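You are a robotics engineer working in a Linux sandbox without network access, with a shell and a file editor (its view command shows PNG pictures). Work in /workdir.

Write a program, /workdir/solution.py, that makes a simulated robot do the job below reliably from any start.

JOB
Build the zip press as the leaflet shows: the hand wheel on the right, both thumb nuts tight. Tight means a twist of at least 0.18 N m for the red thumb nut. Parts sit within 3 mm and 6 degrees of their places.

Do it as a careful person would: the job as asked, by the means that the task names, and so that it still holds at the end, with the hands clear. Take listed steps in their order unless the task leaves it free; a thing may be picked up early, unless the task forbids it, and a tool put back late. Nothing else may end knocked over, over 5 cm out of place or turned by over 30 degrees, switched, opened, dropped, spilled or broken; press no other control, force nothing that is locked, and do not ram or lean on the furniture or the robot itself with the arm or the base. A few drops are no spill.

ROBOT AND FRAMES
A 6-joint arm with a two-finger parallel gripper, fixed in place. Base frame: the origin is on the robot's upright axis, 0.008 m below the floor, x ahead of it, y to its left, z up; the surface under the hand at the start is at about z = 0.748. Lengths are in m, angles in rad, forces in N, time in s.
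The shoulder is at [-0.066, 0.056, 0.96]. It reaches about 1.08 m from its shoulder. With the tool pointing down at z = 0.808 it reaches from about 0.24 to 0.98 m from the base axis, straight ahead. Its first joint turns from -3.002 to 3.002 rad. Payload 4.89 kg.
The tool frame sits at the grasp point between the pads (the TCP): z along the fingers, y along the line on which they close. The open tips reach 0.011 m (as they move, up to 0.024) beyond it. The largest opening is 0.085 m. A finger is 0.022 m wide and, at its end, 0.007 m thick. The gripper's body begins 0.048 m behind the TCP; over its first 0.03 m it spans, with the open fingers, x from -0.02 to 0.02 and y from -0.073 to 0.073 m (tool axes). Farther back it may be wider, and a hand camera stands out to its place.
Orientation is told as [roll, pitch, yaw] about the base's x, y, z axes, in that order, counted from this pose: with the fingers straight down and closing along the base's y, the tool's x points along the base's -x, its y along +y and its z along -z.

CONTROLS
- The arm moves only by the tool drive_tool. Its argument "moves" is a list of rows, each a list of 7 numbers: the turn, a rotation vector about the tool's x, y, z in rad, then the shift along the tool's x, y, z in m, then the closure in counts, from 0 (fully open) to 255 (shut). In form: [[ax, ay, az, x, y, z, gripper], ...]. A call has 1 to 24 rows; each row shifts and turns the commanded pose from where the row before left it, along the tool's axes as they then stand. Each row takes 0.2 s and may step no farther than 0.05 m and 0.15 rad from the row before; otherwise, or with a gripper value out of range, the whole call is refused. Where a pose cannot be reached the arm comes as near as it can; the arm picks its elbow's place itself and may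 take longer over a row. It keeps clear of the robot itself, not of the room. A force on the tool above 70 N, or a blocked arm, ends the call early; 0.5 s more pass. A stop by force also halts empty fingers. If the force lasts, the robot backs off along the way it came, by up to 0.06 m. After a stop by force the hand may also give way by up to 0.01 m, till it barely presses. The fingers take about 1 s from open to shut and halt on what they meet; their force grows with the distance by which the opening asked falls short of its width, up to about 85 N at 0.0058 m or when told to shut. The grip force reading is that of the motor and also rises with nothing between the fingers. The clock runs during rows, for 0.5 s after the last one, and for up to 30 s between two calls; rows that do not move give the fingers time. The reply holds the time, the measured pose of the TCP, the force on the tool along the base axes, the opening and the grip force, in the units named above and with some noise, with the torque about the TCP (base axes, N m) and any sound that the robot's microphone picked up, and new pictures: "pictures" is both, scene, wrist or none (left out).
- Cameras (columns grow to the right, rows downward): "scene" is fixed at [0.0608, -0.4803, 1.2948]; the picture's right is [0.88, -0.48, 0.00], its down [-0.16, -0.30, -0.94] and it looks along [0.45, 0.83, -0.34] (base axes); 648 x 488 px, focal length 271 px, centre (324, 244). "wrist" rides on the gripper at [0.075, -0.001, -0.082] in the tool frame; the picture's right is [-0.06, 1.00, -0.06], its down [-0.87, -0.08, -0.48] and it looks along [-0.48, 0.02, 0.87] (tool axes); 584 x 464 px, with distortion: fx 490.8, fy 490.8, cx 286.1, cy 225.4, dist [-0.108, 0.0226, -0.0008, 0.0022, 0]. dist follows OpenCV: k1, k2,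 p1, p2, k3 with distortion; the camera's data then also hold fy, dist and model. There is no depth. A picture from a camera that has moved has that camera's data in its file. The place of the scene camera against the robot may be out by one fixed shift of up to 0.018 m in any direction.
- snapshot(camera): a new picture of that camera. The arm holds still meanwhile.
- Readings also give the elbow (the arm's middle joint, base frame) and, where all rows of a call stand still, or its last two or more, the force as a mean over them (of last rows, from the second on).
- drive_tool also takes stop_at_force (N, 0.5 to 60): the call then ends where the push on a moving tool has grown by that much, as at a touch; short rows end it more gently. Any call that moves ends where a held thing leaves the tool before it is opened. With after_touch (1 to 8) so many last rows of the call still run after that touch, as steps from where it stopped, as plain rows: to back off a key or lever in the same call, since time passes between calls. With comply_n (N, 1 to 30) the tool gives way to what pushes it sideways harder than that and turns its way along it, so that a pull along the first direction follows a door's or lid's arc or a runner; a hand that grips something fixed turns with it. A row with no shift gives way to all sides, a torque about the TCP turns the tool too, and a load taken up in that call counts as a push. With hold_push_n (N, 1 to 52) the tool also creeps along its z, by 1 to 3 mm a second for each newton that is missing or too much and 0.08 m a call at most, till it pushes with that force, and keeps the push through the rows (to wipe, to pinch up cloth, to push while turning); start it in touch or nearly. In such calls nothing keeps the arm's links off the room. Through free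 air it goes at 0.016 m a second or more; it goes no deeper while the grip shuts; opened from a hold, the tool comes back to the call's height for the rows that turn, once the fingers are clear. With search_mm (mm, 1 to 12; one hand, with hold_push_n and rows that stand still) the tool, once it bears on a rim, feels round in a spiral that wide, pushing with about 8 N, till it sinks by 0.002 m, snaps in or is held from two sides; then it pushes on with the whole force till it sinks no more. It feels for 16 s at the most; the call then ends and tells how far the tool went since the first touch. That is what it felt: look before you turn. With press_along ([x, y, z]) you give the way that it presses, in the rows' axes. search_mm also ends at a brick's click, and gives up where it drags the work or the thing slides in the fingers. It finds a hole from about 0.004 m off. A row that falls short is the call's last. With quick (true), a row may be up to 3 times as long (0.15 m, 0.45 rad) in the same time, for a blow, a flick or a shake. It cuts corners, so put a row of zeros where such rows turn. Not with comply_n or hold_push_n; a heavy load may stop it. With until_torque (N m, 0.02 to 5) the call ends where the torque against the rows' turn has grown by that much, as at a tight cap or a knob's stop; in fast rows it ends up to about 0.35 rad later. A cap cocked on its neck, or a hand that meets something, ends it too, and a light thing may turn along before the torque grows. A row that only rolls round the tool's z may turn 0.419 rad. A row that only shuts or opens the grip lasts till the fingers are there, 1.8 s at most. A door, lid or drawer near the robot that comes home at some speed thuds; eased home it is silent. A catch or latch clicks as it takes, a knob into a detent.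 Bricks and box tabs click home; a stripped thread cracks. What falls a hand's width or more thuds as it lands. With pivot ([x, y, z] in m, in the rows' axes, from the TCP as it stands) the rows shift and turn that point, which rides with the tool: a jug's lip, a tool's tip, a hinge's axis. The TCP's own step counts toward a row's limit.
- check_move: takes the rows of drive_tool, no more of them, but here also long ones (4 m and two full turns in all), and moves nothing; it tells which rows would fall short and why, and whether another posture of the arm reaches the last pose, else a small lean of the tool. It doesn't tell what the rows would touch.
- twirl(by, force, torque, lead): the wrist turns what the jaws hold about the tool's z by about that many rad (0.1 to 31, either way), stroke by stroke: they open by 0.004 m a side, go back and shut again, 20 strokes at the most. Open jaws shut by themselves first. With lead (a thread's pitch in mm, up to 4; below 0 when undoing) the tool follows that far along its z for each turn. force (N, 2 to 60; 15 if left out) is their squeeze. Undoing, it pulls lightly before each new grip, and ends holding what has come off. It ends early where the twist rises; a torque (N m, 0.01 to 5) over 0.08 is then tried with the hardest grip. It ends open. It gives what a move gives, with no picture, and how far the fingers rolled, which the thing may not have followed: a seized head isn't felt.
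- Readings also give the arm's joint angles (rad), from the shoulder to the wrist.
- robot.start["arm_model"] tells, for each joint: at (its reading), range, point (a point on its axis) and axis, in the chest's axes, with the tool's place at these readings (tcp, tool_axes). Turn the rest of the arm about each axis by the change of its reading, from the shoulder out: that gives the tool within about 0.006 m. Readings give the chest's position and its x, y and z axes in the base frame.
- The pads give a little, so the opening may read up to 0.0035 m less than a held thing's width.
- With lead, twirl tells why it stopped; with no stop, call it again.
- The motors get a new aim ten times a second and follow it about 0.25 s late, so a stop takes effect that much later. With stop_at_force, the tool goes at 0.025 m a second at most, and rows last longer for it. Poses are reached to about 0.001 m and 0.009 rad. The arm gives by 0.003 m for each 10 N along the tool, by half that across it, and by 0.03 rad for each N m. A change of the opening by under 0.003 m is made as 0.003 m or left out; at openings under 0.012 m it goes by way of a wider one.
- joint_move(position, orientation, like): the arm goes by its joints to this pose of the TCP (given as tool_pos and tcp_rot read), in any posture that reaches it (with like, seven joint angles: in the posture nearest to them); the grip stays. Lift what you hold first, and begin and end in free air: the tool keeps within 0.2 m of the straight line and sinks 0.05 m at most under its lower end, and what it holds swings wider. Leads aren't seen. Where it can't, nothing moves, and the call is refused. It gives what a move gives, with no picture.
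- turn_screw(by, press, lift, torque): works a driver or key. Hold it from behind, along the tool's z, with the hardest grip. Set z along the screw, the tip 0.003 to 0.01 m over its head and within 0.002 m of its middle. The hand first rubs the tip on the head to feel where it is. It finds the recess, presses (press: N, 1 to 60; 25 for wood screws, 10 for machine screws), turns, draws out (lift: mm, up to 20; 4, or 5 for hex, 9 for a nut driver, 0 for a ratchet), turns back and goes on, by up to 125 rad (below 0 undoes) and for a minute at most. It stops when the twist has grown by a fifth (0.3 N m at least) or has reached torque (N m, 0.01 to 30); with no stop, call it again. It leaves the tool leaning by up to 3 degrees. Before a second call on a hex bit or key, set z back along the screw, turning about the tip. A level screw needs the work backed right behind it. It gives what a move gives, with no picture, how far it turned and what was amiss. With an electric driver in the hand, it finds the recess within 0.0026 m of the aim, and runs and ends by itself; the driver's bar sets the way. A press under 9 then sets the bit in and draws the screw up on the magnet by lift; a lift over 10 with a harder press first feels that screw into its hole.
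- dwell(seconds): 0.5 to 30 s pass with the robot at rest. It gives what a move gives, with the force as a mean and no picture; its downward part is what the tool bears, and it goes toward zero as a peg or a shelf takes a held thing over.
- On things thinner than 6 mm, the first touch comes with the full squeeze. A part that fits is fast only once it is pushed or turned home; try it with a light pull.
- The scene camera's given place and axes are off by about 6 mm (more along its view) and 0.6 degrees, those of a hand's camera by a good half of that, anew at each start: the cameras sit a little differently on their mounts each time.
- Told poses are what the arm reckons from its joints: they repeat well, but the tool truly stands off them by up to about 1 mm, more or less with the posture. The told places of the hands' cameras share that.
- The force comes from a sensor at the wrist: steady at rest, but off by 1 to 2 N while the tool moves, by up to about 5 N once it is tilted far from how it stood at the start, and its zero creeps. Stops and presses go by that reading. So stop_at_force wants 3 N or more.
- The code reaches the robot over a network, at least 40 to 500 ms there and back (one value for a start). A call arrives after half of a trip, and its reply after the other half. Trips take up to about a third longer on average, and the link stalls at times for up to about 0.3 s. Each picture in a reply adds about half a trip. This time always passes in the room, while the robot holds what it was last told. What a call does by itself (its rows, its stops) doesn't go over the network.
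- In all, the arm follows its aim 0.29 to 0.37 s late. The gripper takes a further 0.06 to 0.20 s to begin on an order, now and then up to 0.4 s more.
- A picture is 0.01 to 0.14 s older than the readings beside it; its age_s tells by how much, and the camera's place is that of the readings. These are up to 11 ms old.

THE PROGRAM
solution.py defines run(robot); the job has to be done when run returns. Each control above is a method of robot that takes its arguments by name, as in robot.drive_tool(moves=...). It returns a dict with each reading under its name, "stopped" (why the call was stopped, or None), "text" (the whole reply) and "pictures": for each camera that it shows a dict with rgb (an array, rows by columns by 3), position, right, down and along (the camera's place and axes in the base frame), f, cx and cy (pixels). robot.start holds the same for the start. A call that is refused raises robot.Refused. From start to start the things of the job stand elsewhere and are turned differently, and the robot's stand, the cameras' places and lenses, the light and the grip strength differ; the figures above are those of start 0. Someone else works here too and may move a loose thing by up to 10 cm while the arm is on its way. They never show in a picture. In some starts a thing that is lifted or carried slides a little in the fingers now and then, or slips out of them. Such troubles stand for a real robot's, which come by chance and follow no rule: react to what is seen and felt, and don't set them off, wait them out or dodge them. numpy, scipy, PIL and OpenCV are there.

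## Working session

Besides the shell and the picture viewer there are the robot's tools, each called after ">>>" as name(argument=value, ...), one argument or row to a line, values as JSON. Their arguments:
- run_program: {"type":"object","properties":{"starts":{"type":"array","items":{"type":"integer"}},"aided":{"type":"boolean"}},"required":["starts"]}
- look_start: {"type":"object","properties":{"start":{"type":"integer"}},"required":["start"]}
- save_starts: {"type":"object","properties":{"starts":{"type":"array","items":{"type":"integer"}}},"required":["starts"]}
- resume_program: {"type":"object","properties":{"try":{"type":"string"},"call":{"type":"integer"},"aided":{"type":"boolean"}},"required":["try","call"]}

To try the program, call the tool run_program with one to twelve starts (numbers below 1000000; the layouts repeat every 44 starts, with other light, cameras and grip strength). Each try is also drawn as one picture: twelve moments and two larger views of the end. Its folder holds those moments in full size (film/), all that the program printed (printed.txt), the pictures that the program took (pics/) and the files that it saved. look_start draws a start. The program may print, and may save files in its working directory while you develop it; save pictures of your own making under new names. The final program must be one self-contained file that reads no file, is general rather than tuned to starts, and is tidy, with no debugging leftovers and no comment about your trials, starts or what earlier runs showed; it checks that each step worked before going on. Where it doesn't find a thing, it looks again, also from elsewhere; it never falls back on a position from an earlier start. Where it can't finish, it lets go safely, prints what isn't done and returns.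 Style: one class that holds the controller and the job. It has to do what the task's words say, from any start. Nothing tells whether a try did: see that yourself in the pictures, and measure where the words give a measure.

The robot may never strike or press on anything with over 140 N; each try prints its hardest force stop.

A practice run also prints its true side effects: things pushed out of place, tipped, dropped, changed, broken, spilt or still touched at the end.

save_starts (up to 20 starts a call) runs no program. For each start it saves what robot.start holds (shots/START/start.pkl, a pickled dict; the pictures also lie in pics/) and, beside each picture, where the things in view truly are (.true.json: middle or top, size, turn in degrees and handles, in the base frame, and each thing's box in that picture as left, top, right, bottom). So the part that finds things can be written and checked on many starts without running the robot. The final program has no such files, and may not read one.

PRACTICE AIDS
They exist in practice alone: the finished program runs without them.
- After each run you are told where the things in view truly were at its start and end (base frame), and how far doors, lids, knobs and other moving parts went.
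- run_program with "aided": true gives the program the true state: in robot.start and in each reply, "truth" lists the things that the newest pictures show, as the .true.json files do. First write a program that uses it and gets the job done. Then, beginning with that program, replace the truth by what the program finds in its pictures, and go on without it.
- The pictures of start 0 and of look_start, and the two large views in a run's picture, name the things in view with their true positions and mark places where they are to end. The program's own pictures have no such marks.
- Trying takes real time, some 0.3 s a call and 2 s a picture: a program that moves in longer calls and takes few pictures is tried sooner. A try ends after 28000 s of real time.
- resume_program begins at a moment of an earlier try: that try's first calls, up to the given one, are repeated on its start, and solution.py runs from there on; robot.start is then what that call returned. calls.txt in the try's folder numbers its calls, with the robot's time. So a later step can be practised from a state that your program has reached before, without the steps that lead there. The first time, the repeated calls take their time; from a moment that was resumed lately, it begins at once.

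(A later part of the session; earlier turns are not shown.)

```bash
cd /workdir && cat src/a_geom.py src/b_shapes.py src/f_kinds.py
```

```text
"""Builds the zip press: two blocks, the drive roller, two blocks, the rubber roller, the bridge, two nuts, the shelf.

The wrist camera is calibrated on the press frame, and every thing is found by fitting its edges to pictures. Each
grasp and path is checked against what was found. A part that can't go straight to its place, because it lies out of
easy reach, on its side or in the way, is first put down on a free spot.
"""
from functools import lru_cache
from itertools import islice, product
from types import SimpleNamespace as Record

import cv2
import numpy as np
from scipy.spatial import ConvexHull
from scipy.spatial.transform import Rotation

MM = 0.001
DEG = np.pi / 180
X, Y, Z = np.eye(3)
DOWN = np.diag([-1.0, 1.0, -1.0])


# ---------------------------------------------------------------- poses (4 x 4 matrices)

def rot(vector):
    return cv2.Rodrigues(np.asarray(vector, float))[0]


def rotvec(matrix):
    return Rotation.from_matrix(matrix).as_rotvec()


def pose(place=(0, 0, 0), axes=np.eye(3)):
    out = np.eye(4)
    out[:3, :3], out[:3, 3] = axes, place
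    return out


def turned(vector):
    return pose(axes=rot(vector))


def inv(frame):
    return pose(-frame[:3, :3].T @ frame[:3, 3], frame[:3, :3].T)


def apply(frame, points):
    return np.asarray(points, float) @ frame[:3, :3].T + frame[:3, 3]


def norm(vectors):
    return np.linalg.norm(vectors, axis=-1)


def unit(vectors):
    return vectors / np.maximum(norm(vectors), 1e-12)[..., None]


def heading(vector):
    return np.arctan2(vector[1], vector[0])


def flat(angle):
    return np.array([np.cos(angle), np.sin(angle), 0.0])


def wrap(angle):
    return (angle + np.pi) % (2 * np.pi) - np.pi


def gap(a, b):
    """Distance and angle between two poses."""
    return norm(a[:3, 3] - b[:3, 3]), norm(rotvec(a[:3, :3].T @ b[:3, :3]))


def steps(a, b, pace):
    """Poses on the straight way from a to b, at most a pace and 0.145 rad apart; the last one is b."""
    turn, shift = rotvec(a[:3, :3].T @ b[:3, :3]), b[:3, 3] - a[:3, 3]
    count = max(1, int(np.ceil(max(norm(shift) / pace, norm(turn) / 0.145))))
    return [pose(shift * k / count) @ a @ turned(turn * k / count) for k in range(1, count + 1)]


def angle_between(a, b):
    return np.arccos(np.clip(unit(a) @ unit(b), -1, 1))


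# ---------------------------------------------------------------- shapes: unions of convex solids, in mm

def box(xs, ys, zs):
    return np.array([[x, y, z] for x in xs for y in ys for z in zs], float)


def lathe(profile, at=(0, 0), sides=32):
    """A solid of revolution about an upright axis, from (radius, height) pairs."""
    angles = (np.arange(sides) + 0.5) * 2 * np.pi / sides
    return np.array([[at[0] + r * np.cos(a), at[1] + r * np.sin(a), h] for r, h in profile for a in angles])


def spindle(profile, sides=32):
    """A solid of revolution about x."""
    return lathe(profile, sides=sides)[:, [2, 0, 1]]


def make_body(solids):
    """Convex solids (given in mm) with their face planes, in m."""
    solids = [np.asarray(solid, float) * MM for solid in solids]
    return Record(solids=solids, planes=[np.unique(ConvexHull(s).equations.round(7), axis=0) for s in solids])


def distance(body, points):
    """How far points lie outside a body at the least; below 0 inside."""
    return np.min([(points @ p[:, :3].T + p[:, 3]).max(-1) for p in body.planes], axis=0)


def make_shape(solids, step):
    """A body with points, step mm apart, along the edges that show on its outside."""
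    body, rows = make_body(solids), []
    for solid in body.solids:
        hull = ConvexHull(solid)
        for face, neighbours in enumerate(hull.neighbors):
            for corner, other in enumerate(neighbours):
                n1, n2 = hull.equations[face, :3], hull.equations[other, :3]
                if other > face and n1 @ n2 < 0.9999:
                    a, b = solid[np.delete(hull.simplices[face], corner)]
                    count = max(1, round(norm(b - a) / (step * MM)))
                    rows += [(a + (b - a) * (k + 0.5) / count, b - a, n1, n2) for k in range(count)]
    points, along, n1, n2 = np.array(rows).transpose(1, 0, 2)
    cosine = (n1 * n2).sum(1, keepdims=True)
    first, second, outer = (distance(body, points + 0.05 * MM * way) < 0 for way in
                            (n1 - unit(n2 - cosine * n1), n2 - unit(n1 - cosine * n2), n1 + n2))
    keep = (~first & ~second & ~outer) | (outer & (first != second))
    return Record(**vars(body), points=points[keep], along=unit(along[keep]), n1=n1[keep], n2=n2[keep],
                  sharp=cosine[keep, 0] < 0.9)


def scaled(shape, scale):
    return Record(**{**vars(shape), 'points': shape.points * scale, 'solids': [s * scale for s in shape.solids],
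                     'planes': [p * [1, 1, 1, scale] for p in shape.planes]})


def centre(shape, place):
    return apply(place, (shape.points.min(0) + shape.points.max(0)) / 2)


def lowest(shape, place):
    return (shape.points @ place[2, :3]).min() + place[2, 3]


def standing(shape, up):
    """The pose in which a shape stands at height 0 with a direction of its own pointing up."""
    axis = np.cross(up, Z)
    turn = turned(unit(axis if norm(axis) else X) * angle_between(np.array(up), Z))
    return pose(-Z * lowest(shape, turn)) @ turn


def overhang(shape, place, proper):
    """How far a shape stands out of the space that it would fill in its proper pose."""
    return distance(shape, apply(inv(proper) @ place, shape.points)).max()


def room_between(a, a_place, b, b_place, enough):
    """The clearance between two shapes, or enough if it is more."""
    for shape, other, relative in ((a, b, inv(b_place) @ a_place), (b, a, inv(a_place) @ b_place)):
        points, corners = apply(relative, shape.points), np.vstack(other.solids)
        points = points[np.all((points > corners.min(0) - enough) & (points < corners.max(0) + enough), axis=1)]
        if len(points):
            enough = min(enough, distance(other, points).min())
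    return enough


SIDES = (-1, 1)
PLATE_TOP, POST_TOP, STUD_TOP, PIN_TOP = 12, 84, 98, 30
POST_X, POST_Y, PIN_Y = 60, 17.4, -44
BLOCK_HEIGHT, AXLE_IN_BLOCK, AXLE_ON_REST = 30, 24, 31
BRIDGE_UNDER, BRIDGE_TOP, NUT_HEIGHT = 11.5, 19.5, 16
SHELF_DECK, SHELF_TOP, RAIL_X = 37.1, 42.1, 43.15


def frame_solids():
    """The press frame: its origin lies on the table under the rollers' middle, x to the right, y to the back."""
    solids = [np.vstack([box((-85, 85), (-75, 35), (1, 11)), box((-84, 84), (-74, 34), (0, PLATE_TOP))])]
    for side in SIDES:
        solids += [box((85 * side, 107 * side), (-67, -43), (0, 4)),
                   lathe([(4.8, 4), (4.8, 7)], (97 * side, -55), 16),
                   lathe([(2.6, PLATE_TOP), (2.6, 27), (1.4, PIN_TOP)], (28 * side, PIN_Y), 16),
                   lathe([(3, POST_TOP), (3, 95.5), (1.8, STUD_TOP)], (POST_X * side, -POST_Y * side), 16)]
        for row in SIDES:
            post = np.vstack([box((-7, 7), (-7, 7), (PLATE_TOP, 82)), box((-5.5, 5.5), (-5.5, 5.5), [POST_TOP])])
            solids.append(post + [POST_X * side, POST_Y * row, 0])
    return solids


def block_solids():
    solids = [box((-10.4, 10.4), (-10, 10), (0, 19))]
    for row in SIDES:
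        solids.append(np.vstack([box((-10.4, 10.4), (5.4 * row, 10 * row), (19, 28)),
                                 box((-10.4, 10.4), (6.6 * row, 10 * row), [BLOCK_HEIGHT])]))
        solids += [box((7.4 * side, 10.4 * side), (10 * row, 14.5 * row), (0, BLOCK_HEIGHT)) for side in SIDES]
    return solids


def roller_solids(wheel):
    solids = [spindle([(13.2, -48.4), (14.7, -46.9), (14.7, 46.9), (13.2, 48.4)]),
              spindle([(4.3, -74), (5, -73.3)] + ([(5, 88)] if wheel else [(5, 73.3), (4.3, 74)]), 16)]
    return solids + [spindle([(20, 88), (22, 90), (22, 100), (20, 102)])] * wheel


def rest_solids():
    solids = [box((-75, 75), (-25, 25), (0, 6))]
    for side in SIDES:
        solids.append(box((54 * side, 66 * side), (-14.5, 14.5), (6, 26)))
        solids += [box((54 * side, 66 * side), (6 * row, 14.5 * row), (26, 34)) for row in SIDES]
    return solids


def bridge_solids():
    """The holes are drawn as very flat discs."""
    solids = [box((-75, 75), (-25, 25), (BRIDGE_UNDER, BRIDGE_TOP))]
    for side in SIDES:
        solids += [lathe([(3.7, 19), (3.7, BRIDGE_TOP + 0.15)], (POST_X * side, -POST_Y * side), 16),
                   box((54 * side, 66 * side), (-9, 9), (0, BRIDGE_UNDER))]
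    return solids


def nut_solids():
    return [lathe([(13, 6), (13, 15), (12.2, NUT_HEIGHT)]), lathe([(7.5, 0), (7.5, 6)], sides=16),
            lathe([(3.2, 15), (3.2, NUT_HEIGHT + 0.15)], sides=16)]


def shelf_solids():
    solids = [box((-45, 45), (-25, 25), (34.7, SHELF_DECK))]
    for side in SIDES:
        solids += [box((41.3 * side, 45 * side), (-25, 25), (SHELF_DECK, SHELF_TOP)),
                   box((20 * side, 36 * side), (-19.5, 19.5), (0, 34.7))]
    return solids


def leaflet_solids():
    """The folded card, with the origin in the middle of its front foot."""
    return [np.vstack([box((-210, 210), (0, 150), [0]), box((-210, 210), [153], [265])])]


def tumbler_solids():
    return [lathe([(31, 0), (39.5, 92)])]


def tip_reach(width):
    """How far the fingertips reach beyond the TCP at this opening."""
    return np.sqrt(0.0575 ** 2 - (width / 2 - 0.0057) ** 2) - 0.033


def fingers_at(width):
    return finger_shape(round(width / MM))


@lru_cache
def finger_shape(width):
    """Pads, finger bodies, linkages and palm in the tool frame, for an opening in mm."""
    half, tip = width / 2, tip_reach(width * MM) / MM
    parts = [box((-11, 11), (half, half + 7), (tip - 38, tip)),
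             np.vstack([box((-7.5, 7.5), (half + 5, half + 10), [tip - 6]),
                        box((-7.5, 7.5), (half + 5, half + 12.5), (tip - 10, tip - 40))]),
             np.vstack([box((-13.5, 13.5), (half + 7, half + 16), [tip - 37]),
                        box((-13.5, 13.5), (half + 7, half + 32), (tip - 44, tip - 56)),
                        box((-13.5, 13.5), (42, 70 - (42.5 - half) * 0.25), (-62, -90))]),
             np.vstack([box((-19.5, 19.5), (half + 1, half + 14), (tip - 38.5, tip - 50)),
                        box((-19.5, 19.5), (7, 20), [-80])])]
    palm = box((-20, 20), (-20, 20), (-48, -78))
    return make_shape([palm] + [part * [1, side, 1] for part in parts for side in SIDES], 4)


@lru_cache
def hand_shape():
    """The wrist, the camera on its stalk and the housing opposite it, in the tool frame."""
    return make_shape([lathe([(34, -72), (42, -85), (42, -185)], sides=12), lathe([(55, -185), (55, -300)], sides=12),
                       box((62, 102), (-17, 17), (-74, -114)), box((35, 70), (-8, 8), (-90, -110)),
                       box((-60, -35), (-19, 19), (-82, -135))], 12)


def closure_for(opening):
    return float(np.clip(round(255 * (1 - opening / FULL_OPENING)), 0, 255))


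# ---------------------------------------------------------------- the things of the job

def make_kind(label, solids, step, colour, tinted=slice(None), turns=2, span=2 * np.pi, ups=(Z,), pinches=(),
              tilt=0, lean=5):
    """What is known of a kind of thing.

    colour is that of its tinted solids. It looks the same so many turns round its z, and may be found turned within
    span. ups are its own directions that can point up as it lies. The hand may be tilted by tilt degrees as it fits
    the thing, and may lean sideways by lean degrees as it takes it.
    """
    return Record(label=label, solids=solids, step=step, colour=colour, tinted=tinted, turns=turns, span=span,
                  ups=ups, pinches=pinches, tilt=tilt * DEG, lean=lean)


def make_pinch(middle, axis, width, depths, cost=0.0):
    """A way to hold a thing: the jaws close along an axis on a width, their tips a depth beyond its middle (mm)."""
    return Record(middle=np.array(middle) * MM, axis=axis, width=width * MM, depths=np.array(depths) * MM, cost=cost)


ANY_HUE = (0, 360)
STRONG_COLOUR = (ANY_HUE, (0.3, 1), (0.15, 9))
ROLLER_PINCHES = [make_pinch((x, 0, 0), Y, 29.4, (9,), abs(x - 4) / 40) for x in (4, 25, -20)]
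KINDS = {
    'frame': make_kind('press frame', frame_solids(), 3, ((100, 200), (0.2, 1), (0.1, 9)), turns=1),
    'leaflet': make_kind('leaflet', leaflet_solids(), 10, (ANY_HUE, (0, 1), (0, 9)), turns=1, span=60 * DEG),
    'tumbler': make_kind('tumbler', tumbler_solids(), 4, (ANY_HUE, (0, 0.3), (0, 9)), turns=24),
    'rest': make_kind('roller rest', rest_solids(), 4, STRONG_COLOUR),
    'block': make_kind('bearing block', block_solids(), 1.5, ((195, 250), (0.3, 1), (0.1, 9)),
                       ups=(Z, X, Y, -Z), tilt=22,
                       pinches=[make_pinch((0, 0, 15), X, 20.8, (0, -2.5, -5)),
                                make_pinch((0, 0, 15), Y, 29, (3, -1), 0.5),
                                make_pinch((0, 0, 15), Z, 30, (3, -1), 1)]),
    'silver': make_kind('drive roller', roller_solids(True), 2.5, (ANY_HUE, (0, 0.45), (0, 0.62)), slice(2, 3),
                        turns=1, ups=((7.3, 0, 137),), tilt=32, pinches=ROLLER_PINCHES),
    'orange': make_kind('rubber roller', roller_solids(False), 2.5, ((-5, 35), (0.42, 1), (0.35, 9)), slice(1),
                        tilt=32, pinches=ROLLER_PINCHES),
    'bridge': make_kind('bridge plate', bridge_solids(), 2.5, ((30, 65), (0.45, 1), (0.4, 9)), slice(1),
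                        ups=(Z, (0, 11.5, 16), -Z), tilt=32,
                        pinches=[make_pinch((x, 0, 15.5), Y, 50, (9,), abs(x) / 40) for x in (0, 18, 34, 55)]),
    'nut': make_kind('thumb nut', nut_solids(), 1.5, ((-25, 22), (0.42, 1), (0.2, 9)), slice(1), turns=24,
                     ups=(Z, (6, 0, 5.5), X, -Z), tilt=3, pinches=[make_pinch((0, 0, 11), Y, 26, (7, 3, 0))]),
    'shelf': make_kind('feed shelf', shelf_solids(), 2.5, (ANY_HUE, (0, 0.27), (0.45, 9)), slice(1),
                       ups=(Z, (34, 0, 9), (0, 34, 5), -Z), tilt=8, lean=0,
                       pinches=[make_pinch((RAIL_X * side, -10, SHELF_TOP), X, 3.7, (3.7,)) for side in SIDES]
                       + [make_pinch((x, 0, 36), Y, 50, (9, 2), 1 + x / 40) for x in (0, 28)]
                       + [make_pinch((0, y, 12), X, 72, (6, 0), 2) for y in (0, 12)]),
}
ROLLERS = ('silver', 'orange')
PARTS = ('bridge', 'orange', 'silver', 'shelf', 'block', 'block', 'block', 'block', 'nut', 'nut')

FULL_OPENING = 0.085
TABLE_GUESS = 0.745
FRAME_AREA = 0.018
WORK_X, WORK_Y = (-0.62, 0.62), (-0.38, 0.44)
LIKELY, CERTAIN = 0.46, 0.66
ANY_WAY = (0.01, 0.01, 0.01, 0.3, 0.3, 0.3)
LINK_RADIUS = 0.07
APPROACH, LIFT = 0.055, 0.02
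SAFE_HEIGHT = 0.12
FREE_PACE, CARRYING_PACE = 0.045, 0.025
STEEPEST_TILT = 58 * DEG
PITCH, THREAD, TIGHTENING_TORQUE = 1 * MM, 6.5 * MM, 0.3
```

```bash
cd /workdir && cat src/g_control.py
```

```text
class ZipPressBuilder:
    """Drives the robot and builds the press. A step that goes wrong raises RuntimeError and is tried anew."""

    def __init__(self, robot):
        self.robot = robot
        self.arm = read_arm(robot.start)
        self.take_readings(robot.start)
        self.home, self.aim, self.aim_checks = self.tool, self.tool.copy(), 1
        self.closure = closure_for(self.width)
        self.told_mount = inv(self.tool) @ told_camera(robot.start['pictures']['wrist'])
        self.mount_error = np.eye(4)
        self.shapes = {name: make_shape(kind.solids, kind.step) for name, kind in KINDS.items()}
        self.scale, self.frame, self.table = 1.0, None, TABLE_GUESS
        self.things, self.bad_poses = [], []
        self.held, self.hold, self.held_width, self.carrying_height = None, None, 0, SAFE_HEIGHT

    # ------------------------------------------------------------ what stands where

    def add_thing(self, name, place=None, shape=None, loose=False):
        thing = Record(name=name, kind=KINDS.get(name), shape=shape or self.shapes[name], place=place, last=place,
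                       loose=loose, rest=None)
        self.things.append(thing)
        return thing

    def around(self, point, radius, *leave_out):
        """The things that come within a radius of a point."""
        return [thing for thing in self.things if thing.place is not None
                and not any(thing is other for other in leave_out)
                and norm(thing.shape.points[::9] - apply(inv(thing.place), point)).min() < radius]

    def screens(self, point, *leave_out):
        """The shapes and poses of the things that may hide a point."""
        return [(thing.shape, thing.place) for thing in self.around(point, 0.12, *leave_out)]

    def room_for(self, shape, place, enough, *leave_out):
        """The clearance between a shape and all things, or enough if it is more."""
        reach = norm(np.ptp(shape.points, axis=0)) / 2 + enough + 0.03
        for thing in self.around(centre(shape, place), reach + 0.1, *leave_out):
            if -lowest(thing.shape, -thing.place) + enough > lowest(shape, place):
                enough = room_between(shape, place, thing.shape, thing.place, enough)
        return enough

    def room(self, tool, width, *leave_out, enough=0.01):
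        """The fingers' clearance at a tool pose; below 0 also where the rest of the robot has none or can't reach."""
        joints = joints_for(self.arm, tool)
        if joints is None:
            return -1
        links = arm_at(self.arm, joints)[1]
        if min(lowest(fingers_at(width), tool) - 1.5 * MM, lowest(hand_shape(), tool) - 8 * MM,
               links[:, 2].min() - LINK_RADIUS) < self.table:
            return -1
        if self.frame is not None:
            x, y, _ = apply(inv(self.frame) @ tool, hand_shape().points).T
            if x.min() < WORK_X[0] or x.max() > WORK_X[1] or y.max() > WORK_Y[1]:
                return -1
        for thing in self.around(links[-3], 0.3):
            if distance(thing.shape, apply(inv(thing.place), links)).min() < LINK_RADIUS:
                return -1
        return min(self.room_for(fingers_at(width), tool, enough, *leave_out),
                   self.room_for(hand_shape(), tool, enough + 5 * MM, *leave_out) - 5 * MM)

    # ------------------------------------------------------------ moving

    def take_readings(self, reply):
        self.tool = pose(reply['tool_pos'], Rotation.from_euler('xyz', reply['tcp_rot']).as_matrix() @ DOWN)
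        self.width, self.reply = reply['gripper_width'], reply

    def reset_aim(self):
        """Takes the commanded pose from the readings, after a call that ended at a place of its own."""
        self.aim, self.aim_checks = self.tool.copy(), 1

    def check_load(self):
        """Notices from the readings when the held part has gone."""
        part = self.held
        if part and ('left the tool' in self.reply['text'] or self.width < 0.4 * self.held_width):
            part.last, self.held = self.tool @ self.hold, None
            self.reset_aim()
            raise RuntimeError(f"the {part.kind.label} isn't in the fingers")

    def drive(self, goals, pace, **options):
        """Moves through tool poses in straight lines, pace metres a row; tells whether it got to the end."""
        rows, here = [], self.aim
        for goal in goals:
            for there in steps(here, goal, pace):
                step, here = inv(here) @ there, there
                rows.append([*rotvec(step[:3, :3]), *step[:3, 3], self.closure])
        for first in range(0, len(rows), 24):
            self.take_readings(self.robot.drive_tool(moves=np.array(rows[first:first + 24]).tolist(), **options))
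            self.check_load()
            if self.reply['stopped'] or 'out of reach' in self.reply['text']:
                self.reset_aim()
                return False
        off, askew = gap(here, self.tool)
        if off > 0.01 or askew > 0.06:
            self.reset_aim()
            return False
        self.aim = here
        if not options:
            self.aim_checks += 1
            error = inv(here) @ self.tool
            self.aim = here @ nudge(np.r_[error[:3, 3], rotvec(error[:3, :3])] / min(self.aim_checks, 5))
        return True

    def move(self, goals, pace=FREE_PACE, **options):
        if not self.drive(goals, pace, **options):
            self.bad_poses.append(goals[-1])
            raise RuntimeError(f"a move ended early ({self.reply['stopped'] or 'it fell short'})")

    def set_jaws(self, opening):
        self.closure = closure_for(opening)
        self.take_readings(self.robot.drive_tool(moves=[[0, 0, 0, 0, 0, 0, self.closure]]))

    def lifted(self, tool, rise):
        """A tool pose that is so much higher, drawn in toward the robot as far as its reach demands."""
        inward = unit((self.arm.base - tool[:3, 3]) * [1, 1, 0])
        poses = (pose(Z * rise + inward * shift) @ tool for shift in np.arange(0, 0.2, 0.005))
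        return next((there for there in poses if joints_for(self.arm, there) is not None), pose(Z * rise) @ tool)

    def height_of(self, tool):
        """How high the hand and its load are over the table at a tool pose."""
        return min(lowest(fingers_at(0), tool), lowest(fingers_at(FULL_OPENING), tool), lowest(hand_shape(), tool),
                   lowest(self.held.shape, tool @ self.hold) if self.held else np.inf) - self.table

    def raised(self, tool, height):
        return self.lifted(tool, max(height - self.height_of(tool), 0))

    def route(self, goal):
        """Tool poses that lead to a goal over everything on the way, or None. A load goes no higher than it must."""
        width = self.width if self.held else max(self.width, FULL_OPENING * (1 - self.closure / 255))
        floor = self.carrying_height if self.held else SAFE_HEIGHT

        def room(tool):
            load = self.room_for(self.held.shape, tool @ self.hold, 0.02) if self.held else 1
            return min(load, self.room(tool, width, enough=0.02))

        def at(tool, height):
            return self.lifted(tool, height - self.height_of(tool)) if self.held else self.raised(tool, height)

        first, last = (joints_for(self.arm, self.raised(tool, floor), 0) for tool in (self.aim, goal))
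        if first is None or last is None:
            return None
        count = int(max(gap(self.aim, goal)[0] / (0.02 if self.held else 0.036), np.abs(last - first).max() / 0.12))
        line = [arm_at(self.arm, joints)[0] for joints in np.linspace(first, last, count + 2)]
        heights = [next((height for height in np.arange(floor, 0.36, 0.015) if room(at(tool, height)) > 0.015), None)
                   for tool in line]
        if None in heights:
            return None
        over = [at(tool, max(heights[max(k - 1, 0):k + 2])) for k, tool in enumerate(line)]
        legs = ((over, 0.01), (steps(self.aim, over[0], 0.02), min(room(self.aim), 0.01) - MM),
                (steps(over[-1], goal, 0.02), min(room(goal), 0.01) - MM))
        if all(room(tool) > least for leg, least in legs for tool in leg):
            return over + [goal]
        return None

    def travel(self, goal):
        route = self.route(goal)
        if route is None:
            self.bad_poses.append(goal)
            raise RuntimeError('there is no free way for the hand')
        self.move(route, CARRYING_PACE if self.held else FREE_PACE)

    def distrust(self, *tools):
        """A cost for tool poses near those where something went wrong before."""
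        gaps = [gap(tool, bad) for tool in tools for bad in self.bad_poses]
        return sum(off < 0.008 and askew < 0.1 for off, askew in gaps)

    # ------------------------------------------------------------ looking

    def look(self):
        """A picture from the wrist, with the fingers masked out."""
        view = make_view(self.robot.snapshot(camera='wrist')['pictures']['wrist'])
        view.tool, view.width = view.told @ inv(self.told_mount), self.width
        self.place_camera(view)
        return view

    def place_camera(self, view):
        view.camera = view.told @ self.mount_error
        fingers = outline(view, fingers_at(view.width).solids, view.tool)
        view.clear = view.inside & (1 - cv2.dilate(fingers, np.ones((13, 13), np.uint8)))

    def look_at(self, points, away, dip, way=None, screens=()):
        """A picture of points from so far away, dipped and headed as nearly as may be as asked (default: outward)."""
        points = np.atleast_2d(points)
        target, options = points.mean(0), []
        way = heading(target - self.arm.base) if way is None else way
        for turn, slope in product(np.arange(-180, 180, 30) * DEG, np.arange(40, 91, 10) * DEG):
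            along, right = flat(way + turn) * np.cos(slope) - Z * np.sin(slope), flat(way + turn + np.pi / 2)
            camera = pose(target - along * away, np.c_[right, np.cross(along, right), along])
            tool = camera @ inv(self.told_mount @ self.mount_error)
            if joints_for(self.arm, tool) is not None:
                hidden = 1 - in_sight(camera[:3, 3], points, screens).mean()
                options.append((0.5 * abs(turn) + abs(slope - dip * DEG) + 4 * hidden + self.distrust(tool), tool))
        self.closure = 0
        for _, tool in sorted(options, key=lambda option: option[0]):
            if self.room(tool, FULL_OPENING, enough=0.03) > 0.025 and (route := self.route(tool)):
                self.move(route)
                return self.look()
        return None

    def resize(self, factor):
        self.scale *= factor
        for name in {'frame', 'rest', *PARTS}:
            self.shapes[name] = scaled(self.shapes[name], factor)

    def outlooks(self):
        """Yields a picture of the scene camera, then pictures all round from where the hand is."""
        yield make_view(self.robot.snapshot(camera='scene')['pictures']['scene'])
        above = self.raised(self.home, 0.42)
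        for turn in (0, 80, 160, -80, -160):
            if route := self.route(above @ turned(Z * turn * DEG)):
                self.move(route)
                yield self.look()

    def frame_in(self, view, spot):
        """Seeks the frame near a spot in a view from above, and enters its pose and size; tells whether it is there."""
        kind, shape, eye = KINDS['frame'], self.shapes['frame'], view.camera[:3, 3]
        fits = [(None, 0)]
        for height in (-0.045, -0.015, 0.015):
            grid = level_grid(pose(np.r_[spot[:2], self.table + height]), (-0.3, 0.3), (-0.3, 0.3), 0.003)
            for poses in islice(candidates([view], kind, shape, [np.eye(4)], grid), 2):
                fits += [fit([view], shape, place @ flip, [0.02, 0.02, 0.02, 0, 0, 0.2], (12, 9, 9, 6, 4, 3))
                         for place in poses[:2] for flip in (np.eye(4), pose(-0.04 * Y, rot(Z * np.pi)))]
        place, match = max(fits, key=lambda result: result[1])
        if match < 0.45 or in_view(view, apply(place, shape.points)).mean() < 0.7:
            return False
        factor = (eye[2] - self.table) / (eye[2] - place[2, 3])
        self.frame = pose(eye + factor * (place[:3, 3] - eye), place[:3, :3])
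        self.resize(factor)
        return True

    def find_frame(self):
        """Looks down on dark green patches of about the frame's size till one is the frame; gives that view."""
        foot = np.r_[self.arm.base[:2], self.table]
        grid = level_grid(pose(foot + 0.015 * Z), (-1, 1), (-1, 1), 0.005)
        for outlook in self.outlooks():
            areas = [area for area in coloured_areas([outlook], grid, KINDS['frame'].colour, 0.02)
                     if 0.4 < norm(area.mean(0) - foot) < 0.95]
            areas.sort(key=lambda area: abs(np.log(len(area) * grid.cell ** 2 / FRAME_AREA))
                       + 2 * np.median(sample(outlook.hsv, pixels(outlook, area))[:, 2]))
            for area in areas[:2]:
                view = self.look_at(area.mean(0), 0.5, 75)
                if view and self.frame_in(view, area.mean(0)):
                    return view
        raise RuntimeError('the press frame is nowhere to be seen')

    def calibrate(self, views):
        """Fits the frame's pose and size together with the wrist camera's true seat."""
        stiffness = np.diag(1 / np.r_[[0.005] * 3, [0.01] * 3, [1] * 3, 1e-7, 1e-7, 1, 1] ** 2)
        total = np.zeros(13)
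        for reach in (12, 12, 9, 9, 6, 6, 4, 4, 3, 3, 2, 2, 2):
            normal, side = stiffness.copy(), -stiffness @ total
            for terms in measure(views, self.shapes['frame'], self.frame, reach):
                slopes = np.c_[terms.by_camera, terms.by_pose]
                normal += slopes.T @ (slopes * terms.weight[:, None])
                side += slopes.T @ (terms.weight * terms.offset)
            step = np.linalg.solve(normal, side)
            total += step
            self.mount_error, self.frame = self.mount_error @ nudge(step[:6]), self.frame @ nudge(step[6:12])
            self.resize(1 + step[12])
            for view in views:
                self.place_camera(view)
        if agreement(measure(views, self.shapes['frame'], self.frame, 2)) < 0.45:
            raise RuntimeError("the pictures of the frame don't agree")
        self.table = self.frame[2, 3]

    def overview(self, turn=0):
        """Pictures of the whole work area from high up."""
        spots = [apply(self.frame, (x, y, 0)) for k, x in enumerate((-0.36, -0.12, 0.12, 0.36))
                 for y in (0.23, 0.03, -0.17)[::(-1) ** k]]
        if norm(spots[-1] - self.tool[:3, 3]) < norm(spots[0] - self.tool[:3, 3]):
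            spots.reverse()
        return [view for spot in spots
                if (view := self.look_at(spot, 0.55, 80, heading(spot - self.arm.base) + turn * DEG))]

    def find_fixtures(self, views):
        """Enters the frame, the leaflet and any big coloured thing, such as a carton, as what to keep clear of."""
        self.things = []
        self.add_thing('frame', self.frame)
        grid, fits = level_grid(self.frame, WORK_X, (0.06, WORK_Y[1]), 0.003), [(None, 0, None)]
        for poses in islice(candidates(views, KINDS['leaflet'], self.shapes['leaflet'], [np.eye(4)], grid), 2):
            shown = best_views(views, apply(poses[0], self.shapes['leaflet'].points), (), 6)
            for size, shift in product(np.arange(0.9, 1.12, 0.02), (-0.02, 0, 0.02)):
                shape, guess = scaled(self.shapes['leaflet'], size), poses[0] @ pose(X * shift)
                fits.append((*fit(shown, shape, guess, [0.03, 0.03, 0, 0, 0, 0.05], (12, 5, 2)), shape))
        place, match, shape = max(fits, key=lambda result: result[1])
        if match > 0.35:
            self.add_thing('leaflet', place, shape)
        for area in coloured_areas(views, level_grid(self.frame, WORK_X, WORK_Y, 0.004), STRONG_COLOUR, 0.09):
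            if norm(area - self.frame[:3, 3]).min() > 0.03:
                corners = (area[ConvexHull(area[:, :2]).vertices] - area.mean(0)) / MM
                solid = np.vstack([corners + shift for shift in box((-10, 10), (-10, 10), (0, 220))])
                self.add_thing('carton', pose(area.mean(0)), make_shape([solid], 15))

    def survey(self):
        """Calibrates the camera on the frame and finds all that stands around it."""
        self.things, self.frame, self.mount_error = [], None, np.eye(4)
        views = [self.find_frame()] + self.overview()
        self.calibrate(views)
        self.find_fixtures(views)
        back = heading(self.frame[:3, 1])
        close = [self.look_at(apply(self.frame, (x, y, 0.05)), 0.26, dip, back + way * DEG)
                 for x, y, way, dip in ((0, 0.03, -90, 60), (0, -0.02, 0, 90), (0.05, 0.02, 0, 50),
                                        (-0.02, -0.04, 75, 60), (0, -0.02, 150, 70))]
        self.calibrate(views + [view for view in close if view])
        self.things[0].place = self.frame
        self.find_loose_things(views)
        return True

    def find_loose_things(self, views):
        """Enters the parts and the tumbler. Glass is hard to see, so loads are carried low only if it is found."""
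        grid = level_grid(self.frame, WORK_X, WORK_Y, 0.002)
        for name in (*PARTS, 'tumbler'):
            thing = self.add_thing(name, loose=True)
            found = self.enter(thing, self.sightings(thing, views, [grid], self.stances(thing)[:1]), LIKELY)
            if found and name == 'tumbler':
                self.carrying_height = LIFT

    # ------------------------------------------------------------ finding loose things

    def grid_about(self, point, radius, height=0):
        middle = pose(np.r_[point[:2], self.table + height * MM * self.scale])
        return level_grid(middle, (-radius, radius), (-radius, radius), 0.002)

    def stances(self, thing):
        """The ways in which a thing can lie on a level top, the usual one first."""
        on_rest = [pose(Z * AXLE_ON_REST * MM * self.scale)] if thing.name in ROLLERS else []
        return on_rest + [standing(thing.shape, up) for up in thing.kind.ups]

    def is_vacant(self, thing, place):
        """Whether a thing could lie at a pose without being inside another."""
        points = inner_points(thing.shape.solids, place)
        return all(np.mean(distance(other.shape, apply(inv(other.place), points)) < 0) < 0.1
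                   for other in self.around(points[0], 0.2, thing, thing.rest))

    def match(self, thing, views, guesses, spread=(0.005, 0.005, 0, 0, 0, 0.2)):
        """A sighting: the pose, near one of the guesses, in which the views show a thing best, and how well they do."""
        screens = self.screens(centre(thing.shape, guesses[0]), thing)
        views = best_views(views, inner_points(thing.shape.solids, guesses[0]), screens, 3)
        place, match = max((fit(views, thing.shape, guess, spread, (9, 6, 4, 2), screens) for guess in guesses),
                           key=lambda result: evidence(measure(views, thing.shape, result[0], 2, screens)))
        points = inner_points(thing.shape.solids[thing.kind.tinted], place)
        return Record(place=place, match=match * min(1, colour_share(views, thing.kind.colour, points, screens) / 0.6))

    def match_askew(self, thing, views, seeds):
        """A sighting of a thing that may lean on others: poses scattered round the best ones so far are fitted."""
        chance, size = np.random.default_rng(0), norm(np.ptp(thing.shape.points, axis=0))
        middle = pose(centre(thing.shape, np.eye(4)))
        scatter = np.repeat([0.003 + 0.04 * size, 0.12 + 0.02 / size], 3)
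        fits = [fit(views, thing.shape, seed, ANY_WAY, (20, 14, 9, 5, 2)) for seed in seeds]
        for share in (1, 1, 1, 0.7, 0.7, 0.4, 0.2):
            fits.sort(key=lambda result: -result[1])
            if fits[0][1] < 0.75 or share < 0.3:
                for place in [place for place, _ in fits[:4]] * 4 + seeds * 3:
                    guess = place @ middle @ nudge(share * scatter * chance.normal(size=6)) @ inv(middle)
                    fits.append(fit(views, thing.shape, guess, ANY_WAY, (20, 14, 9, 5, 2)))
        place = max(fits, key=lambda result: result[1] * self.is_vacant(thing, result[0]))[0]
        flips = [place @ middle @ turned(axis * np.pi) @ inv(middle) for axis in (0 * Z, X, Y, Z)]
        return self.match(thing, views, flips, ANY_WAY)

    def sightings(self, thing, views, grids, stances=None):
        """What looks like a thing at the likeliest vacant spots of some grids, best first; ends at a certain one."""
        found = []
        for number, grid in enumerate(grids):
            spots = candidates(views, thing.kind, thing.shape, stances or self.stances(thing), grid)
            free = ([guess for guess in guesses if self.is_vacant(thing, guess)] for guesses in islice(spots, 40))
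            for guesses in islice(filter(None, free), 2 if number else 5):
                sighting = self.match(thing, views, guesses)
                if self.is_vacant(thing, sighting.place):
                    sighting.match += 0.1 * (thing.last is not None and gap(sighting.place, thing.last)[0] < 0.004)
                    if sighting.match > CERTAIN:
                        return [sighting]
                    found.append(sighting)
        return sorted(found, key=lambda sighting: -sighting.match)

    def enter(self, thing, sightings, needed):
        """Takes the first sighting as a thing's place if it is good enough; a roller at its rest's height is on it."""
        if not sightings or sightings[0].match < needed:
            return False
        place = sightings[0].place
        if thing.name in ROLLERS:
            level = unit(np.cross(Z, place[:3, 0]))
            place = pose(place[:3, 3], np.c_[place[:3, 0], level, np.cross(place[:3, 0], level)])
            rest = pose(-Z * AXLE_ON_REST * MM * self.scale) @ place
            if abs(rest[2, 3] - self.table) < 0.1 * MM and abs(rest[2, 0]) < 0.001:
                thing.rest = thing.rest or self.add_thing('rest', loose=True)
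                thing.rest.place = rest
        thing.place = thing.last = place
        return True

    def check_others(self, views, part):
        """Finds anew the loose things near a part that the views should show and don't."""
        for thing in self.around(part.place[:3, 3], 0.15, part):
            points = inner_points(thing.shape.solids, thing.place)
            screens = self.screens(points[0], thing)
            if not thing.loose or sum(in_view(view, points, screens).mean() for view in views) < 1:
                continue
            if self.match(thing, views, [thing.place], (0.001, 0.001, 0, 0, 0, 0.01)).match < LIKELY:
                found = self.enter(thing, self.sightings(thing, views, [self.grid_about(points.mean(0), 0.1)]), LIKELY)
                if not found and thing.name in PARTS:
                    thing.place = None

    def look_round(self, points, away, screens=()):
        """Pictures of points from three sides."""
        outward = heading(np.atleast_2d(points).mean(0) - self.arm.base)
        return [view for turn, dip in ((-80, 62), (0, 85), (80, 62))
                if (view := self.look_at(points, away, dip, outward + turn * DEG, screens))]

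    def examine(self, part, hint):
        """Looks closely whether a part lies near a pose, level or askew, and enters its place if so."""
        points = inner_points(part.shape.solids, hint)
        views = self.look_round(points, 0.27, self.screens(points[0], part))
        found = self.sightings(part, views, [self.grid_about(points.mean(0), 0.06, top) for top in (0, PLATE_TOP)])
        if not found or found[0].match < CERTAIN:
            askew = self.match_askew(part, views, [hint] + [sighting.place for sighting in found[:2]])
            askew.match -= 0.07
            found = sorted(found + [askew] * self.is_vacant(part, askew.place), key=lambda sighting: -sighting.match)
        if not self.enter(part, found, LIKELY):
            return False
        self.check_others(views, part)
        return True

    def searches(self, part):
        """Yields views and grids: round where a part was last, then of the whole table from two directions."""
        if part.last is not None:
            spot = np.r_[centre(part.shape, part.last)[:2], self.table]
            yield self.look_round(spot, 0.42), self.grid_about(spot, 0.22)
        for turn in (0, 60):
            yield self.overview(turn), level_grid(self.frame, WORK_X, WORK_Y, 0.0025)

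    def seek(self, part):
        """Looks for a part that has gone, on the table and on the press; tells whether it is found."""
        part.place = None
        on_press = [self.grid_about(self.frame[:3, 3], 0.12, height) for height in range(PLATE_TOP, STUD_TOP, 20)]
        for views, grid in self.searches(part):
            hints = self.sightings(part, views, [grid, *on_press])
            if any(self.examine(part, hint.place) for hint in hints[:2] if hint.match > 0.15):
                return True
        part.last = None
        return False

    def locate(self, part, way=None):
        """Measures a loose part from close by, and seeks it if it has gone."""
        if part.place is not None:
            points = inner_points(part.shape.solids, part.place)
            view = self.look_at(points, 0.25, 70, way, self.screens(points[0], part))
            if view is None:
                return
            found = self.sightings(part, [view], [self.grid_about(points.mean(0), 0.13)])
            if found and gap(found[0].place, part.place)[0] < 0.01 and self.enter(part, found, CERTAIN):
                self.check_others([view], part)
                return
            hint = max(found + [self.match(part, [view], [part.place])], key=lambda sighting: sighting.match)
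            if self.examine(part, hint.place):
                return
        if not self.seek(part):
            raise RuntimeError(f'the {part.kind.label} is nowhere to be seen')
```

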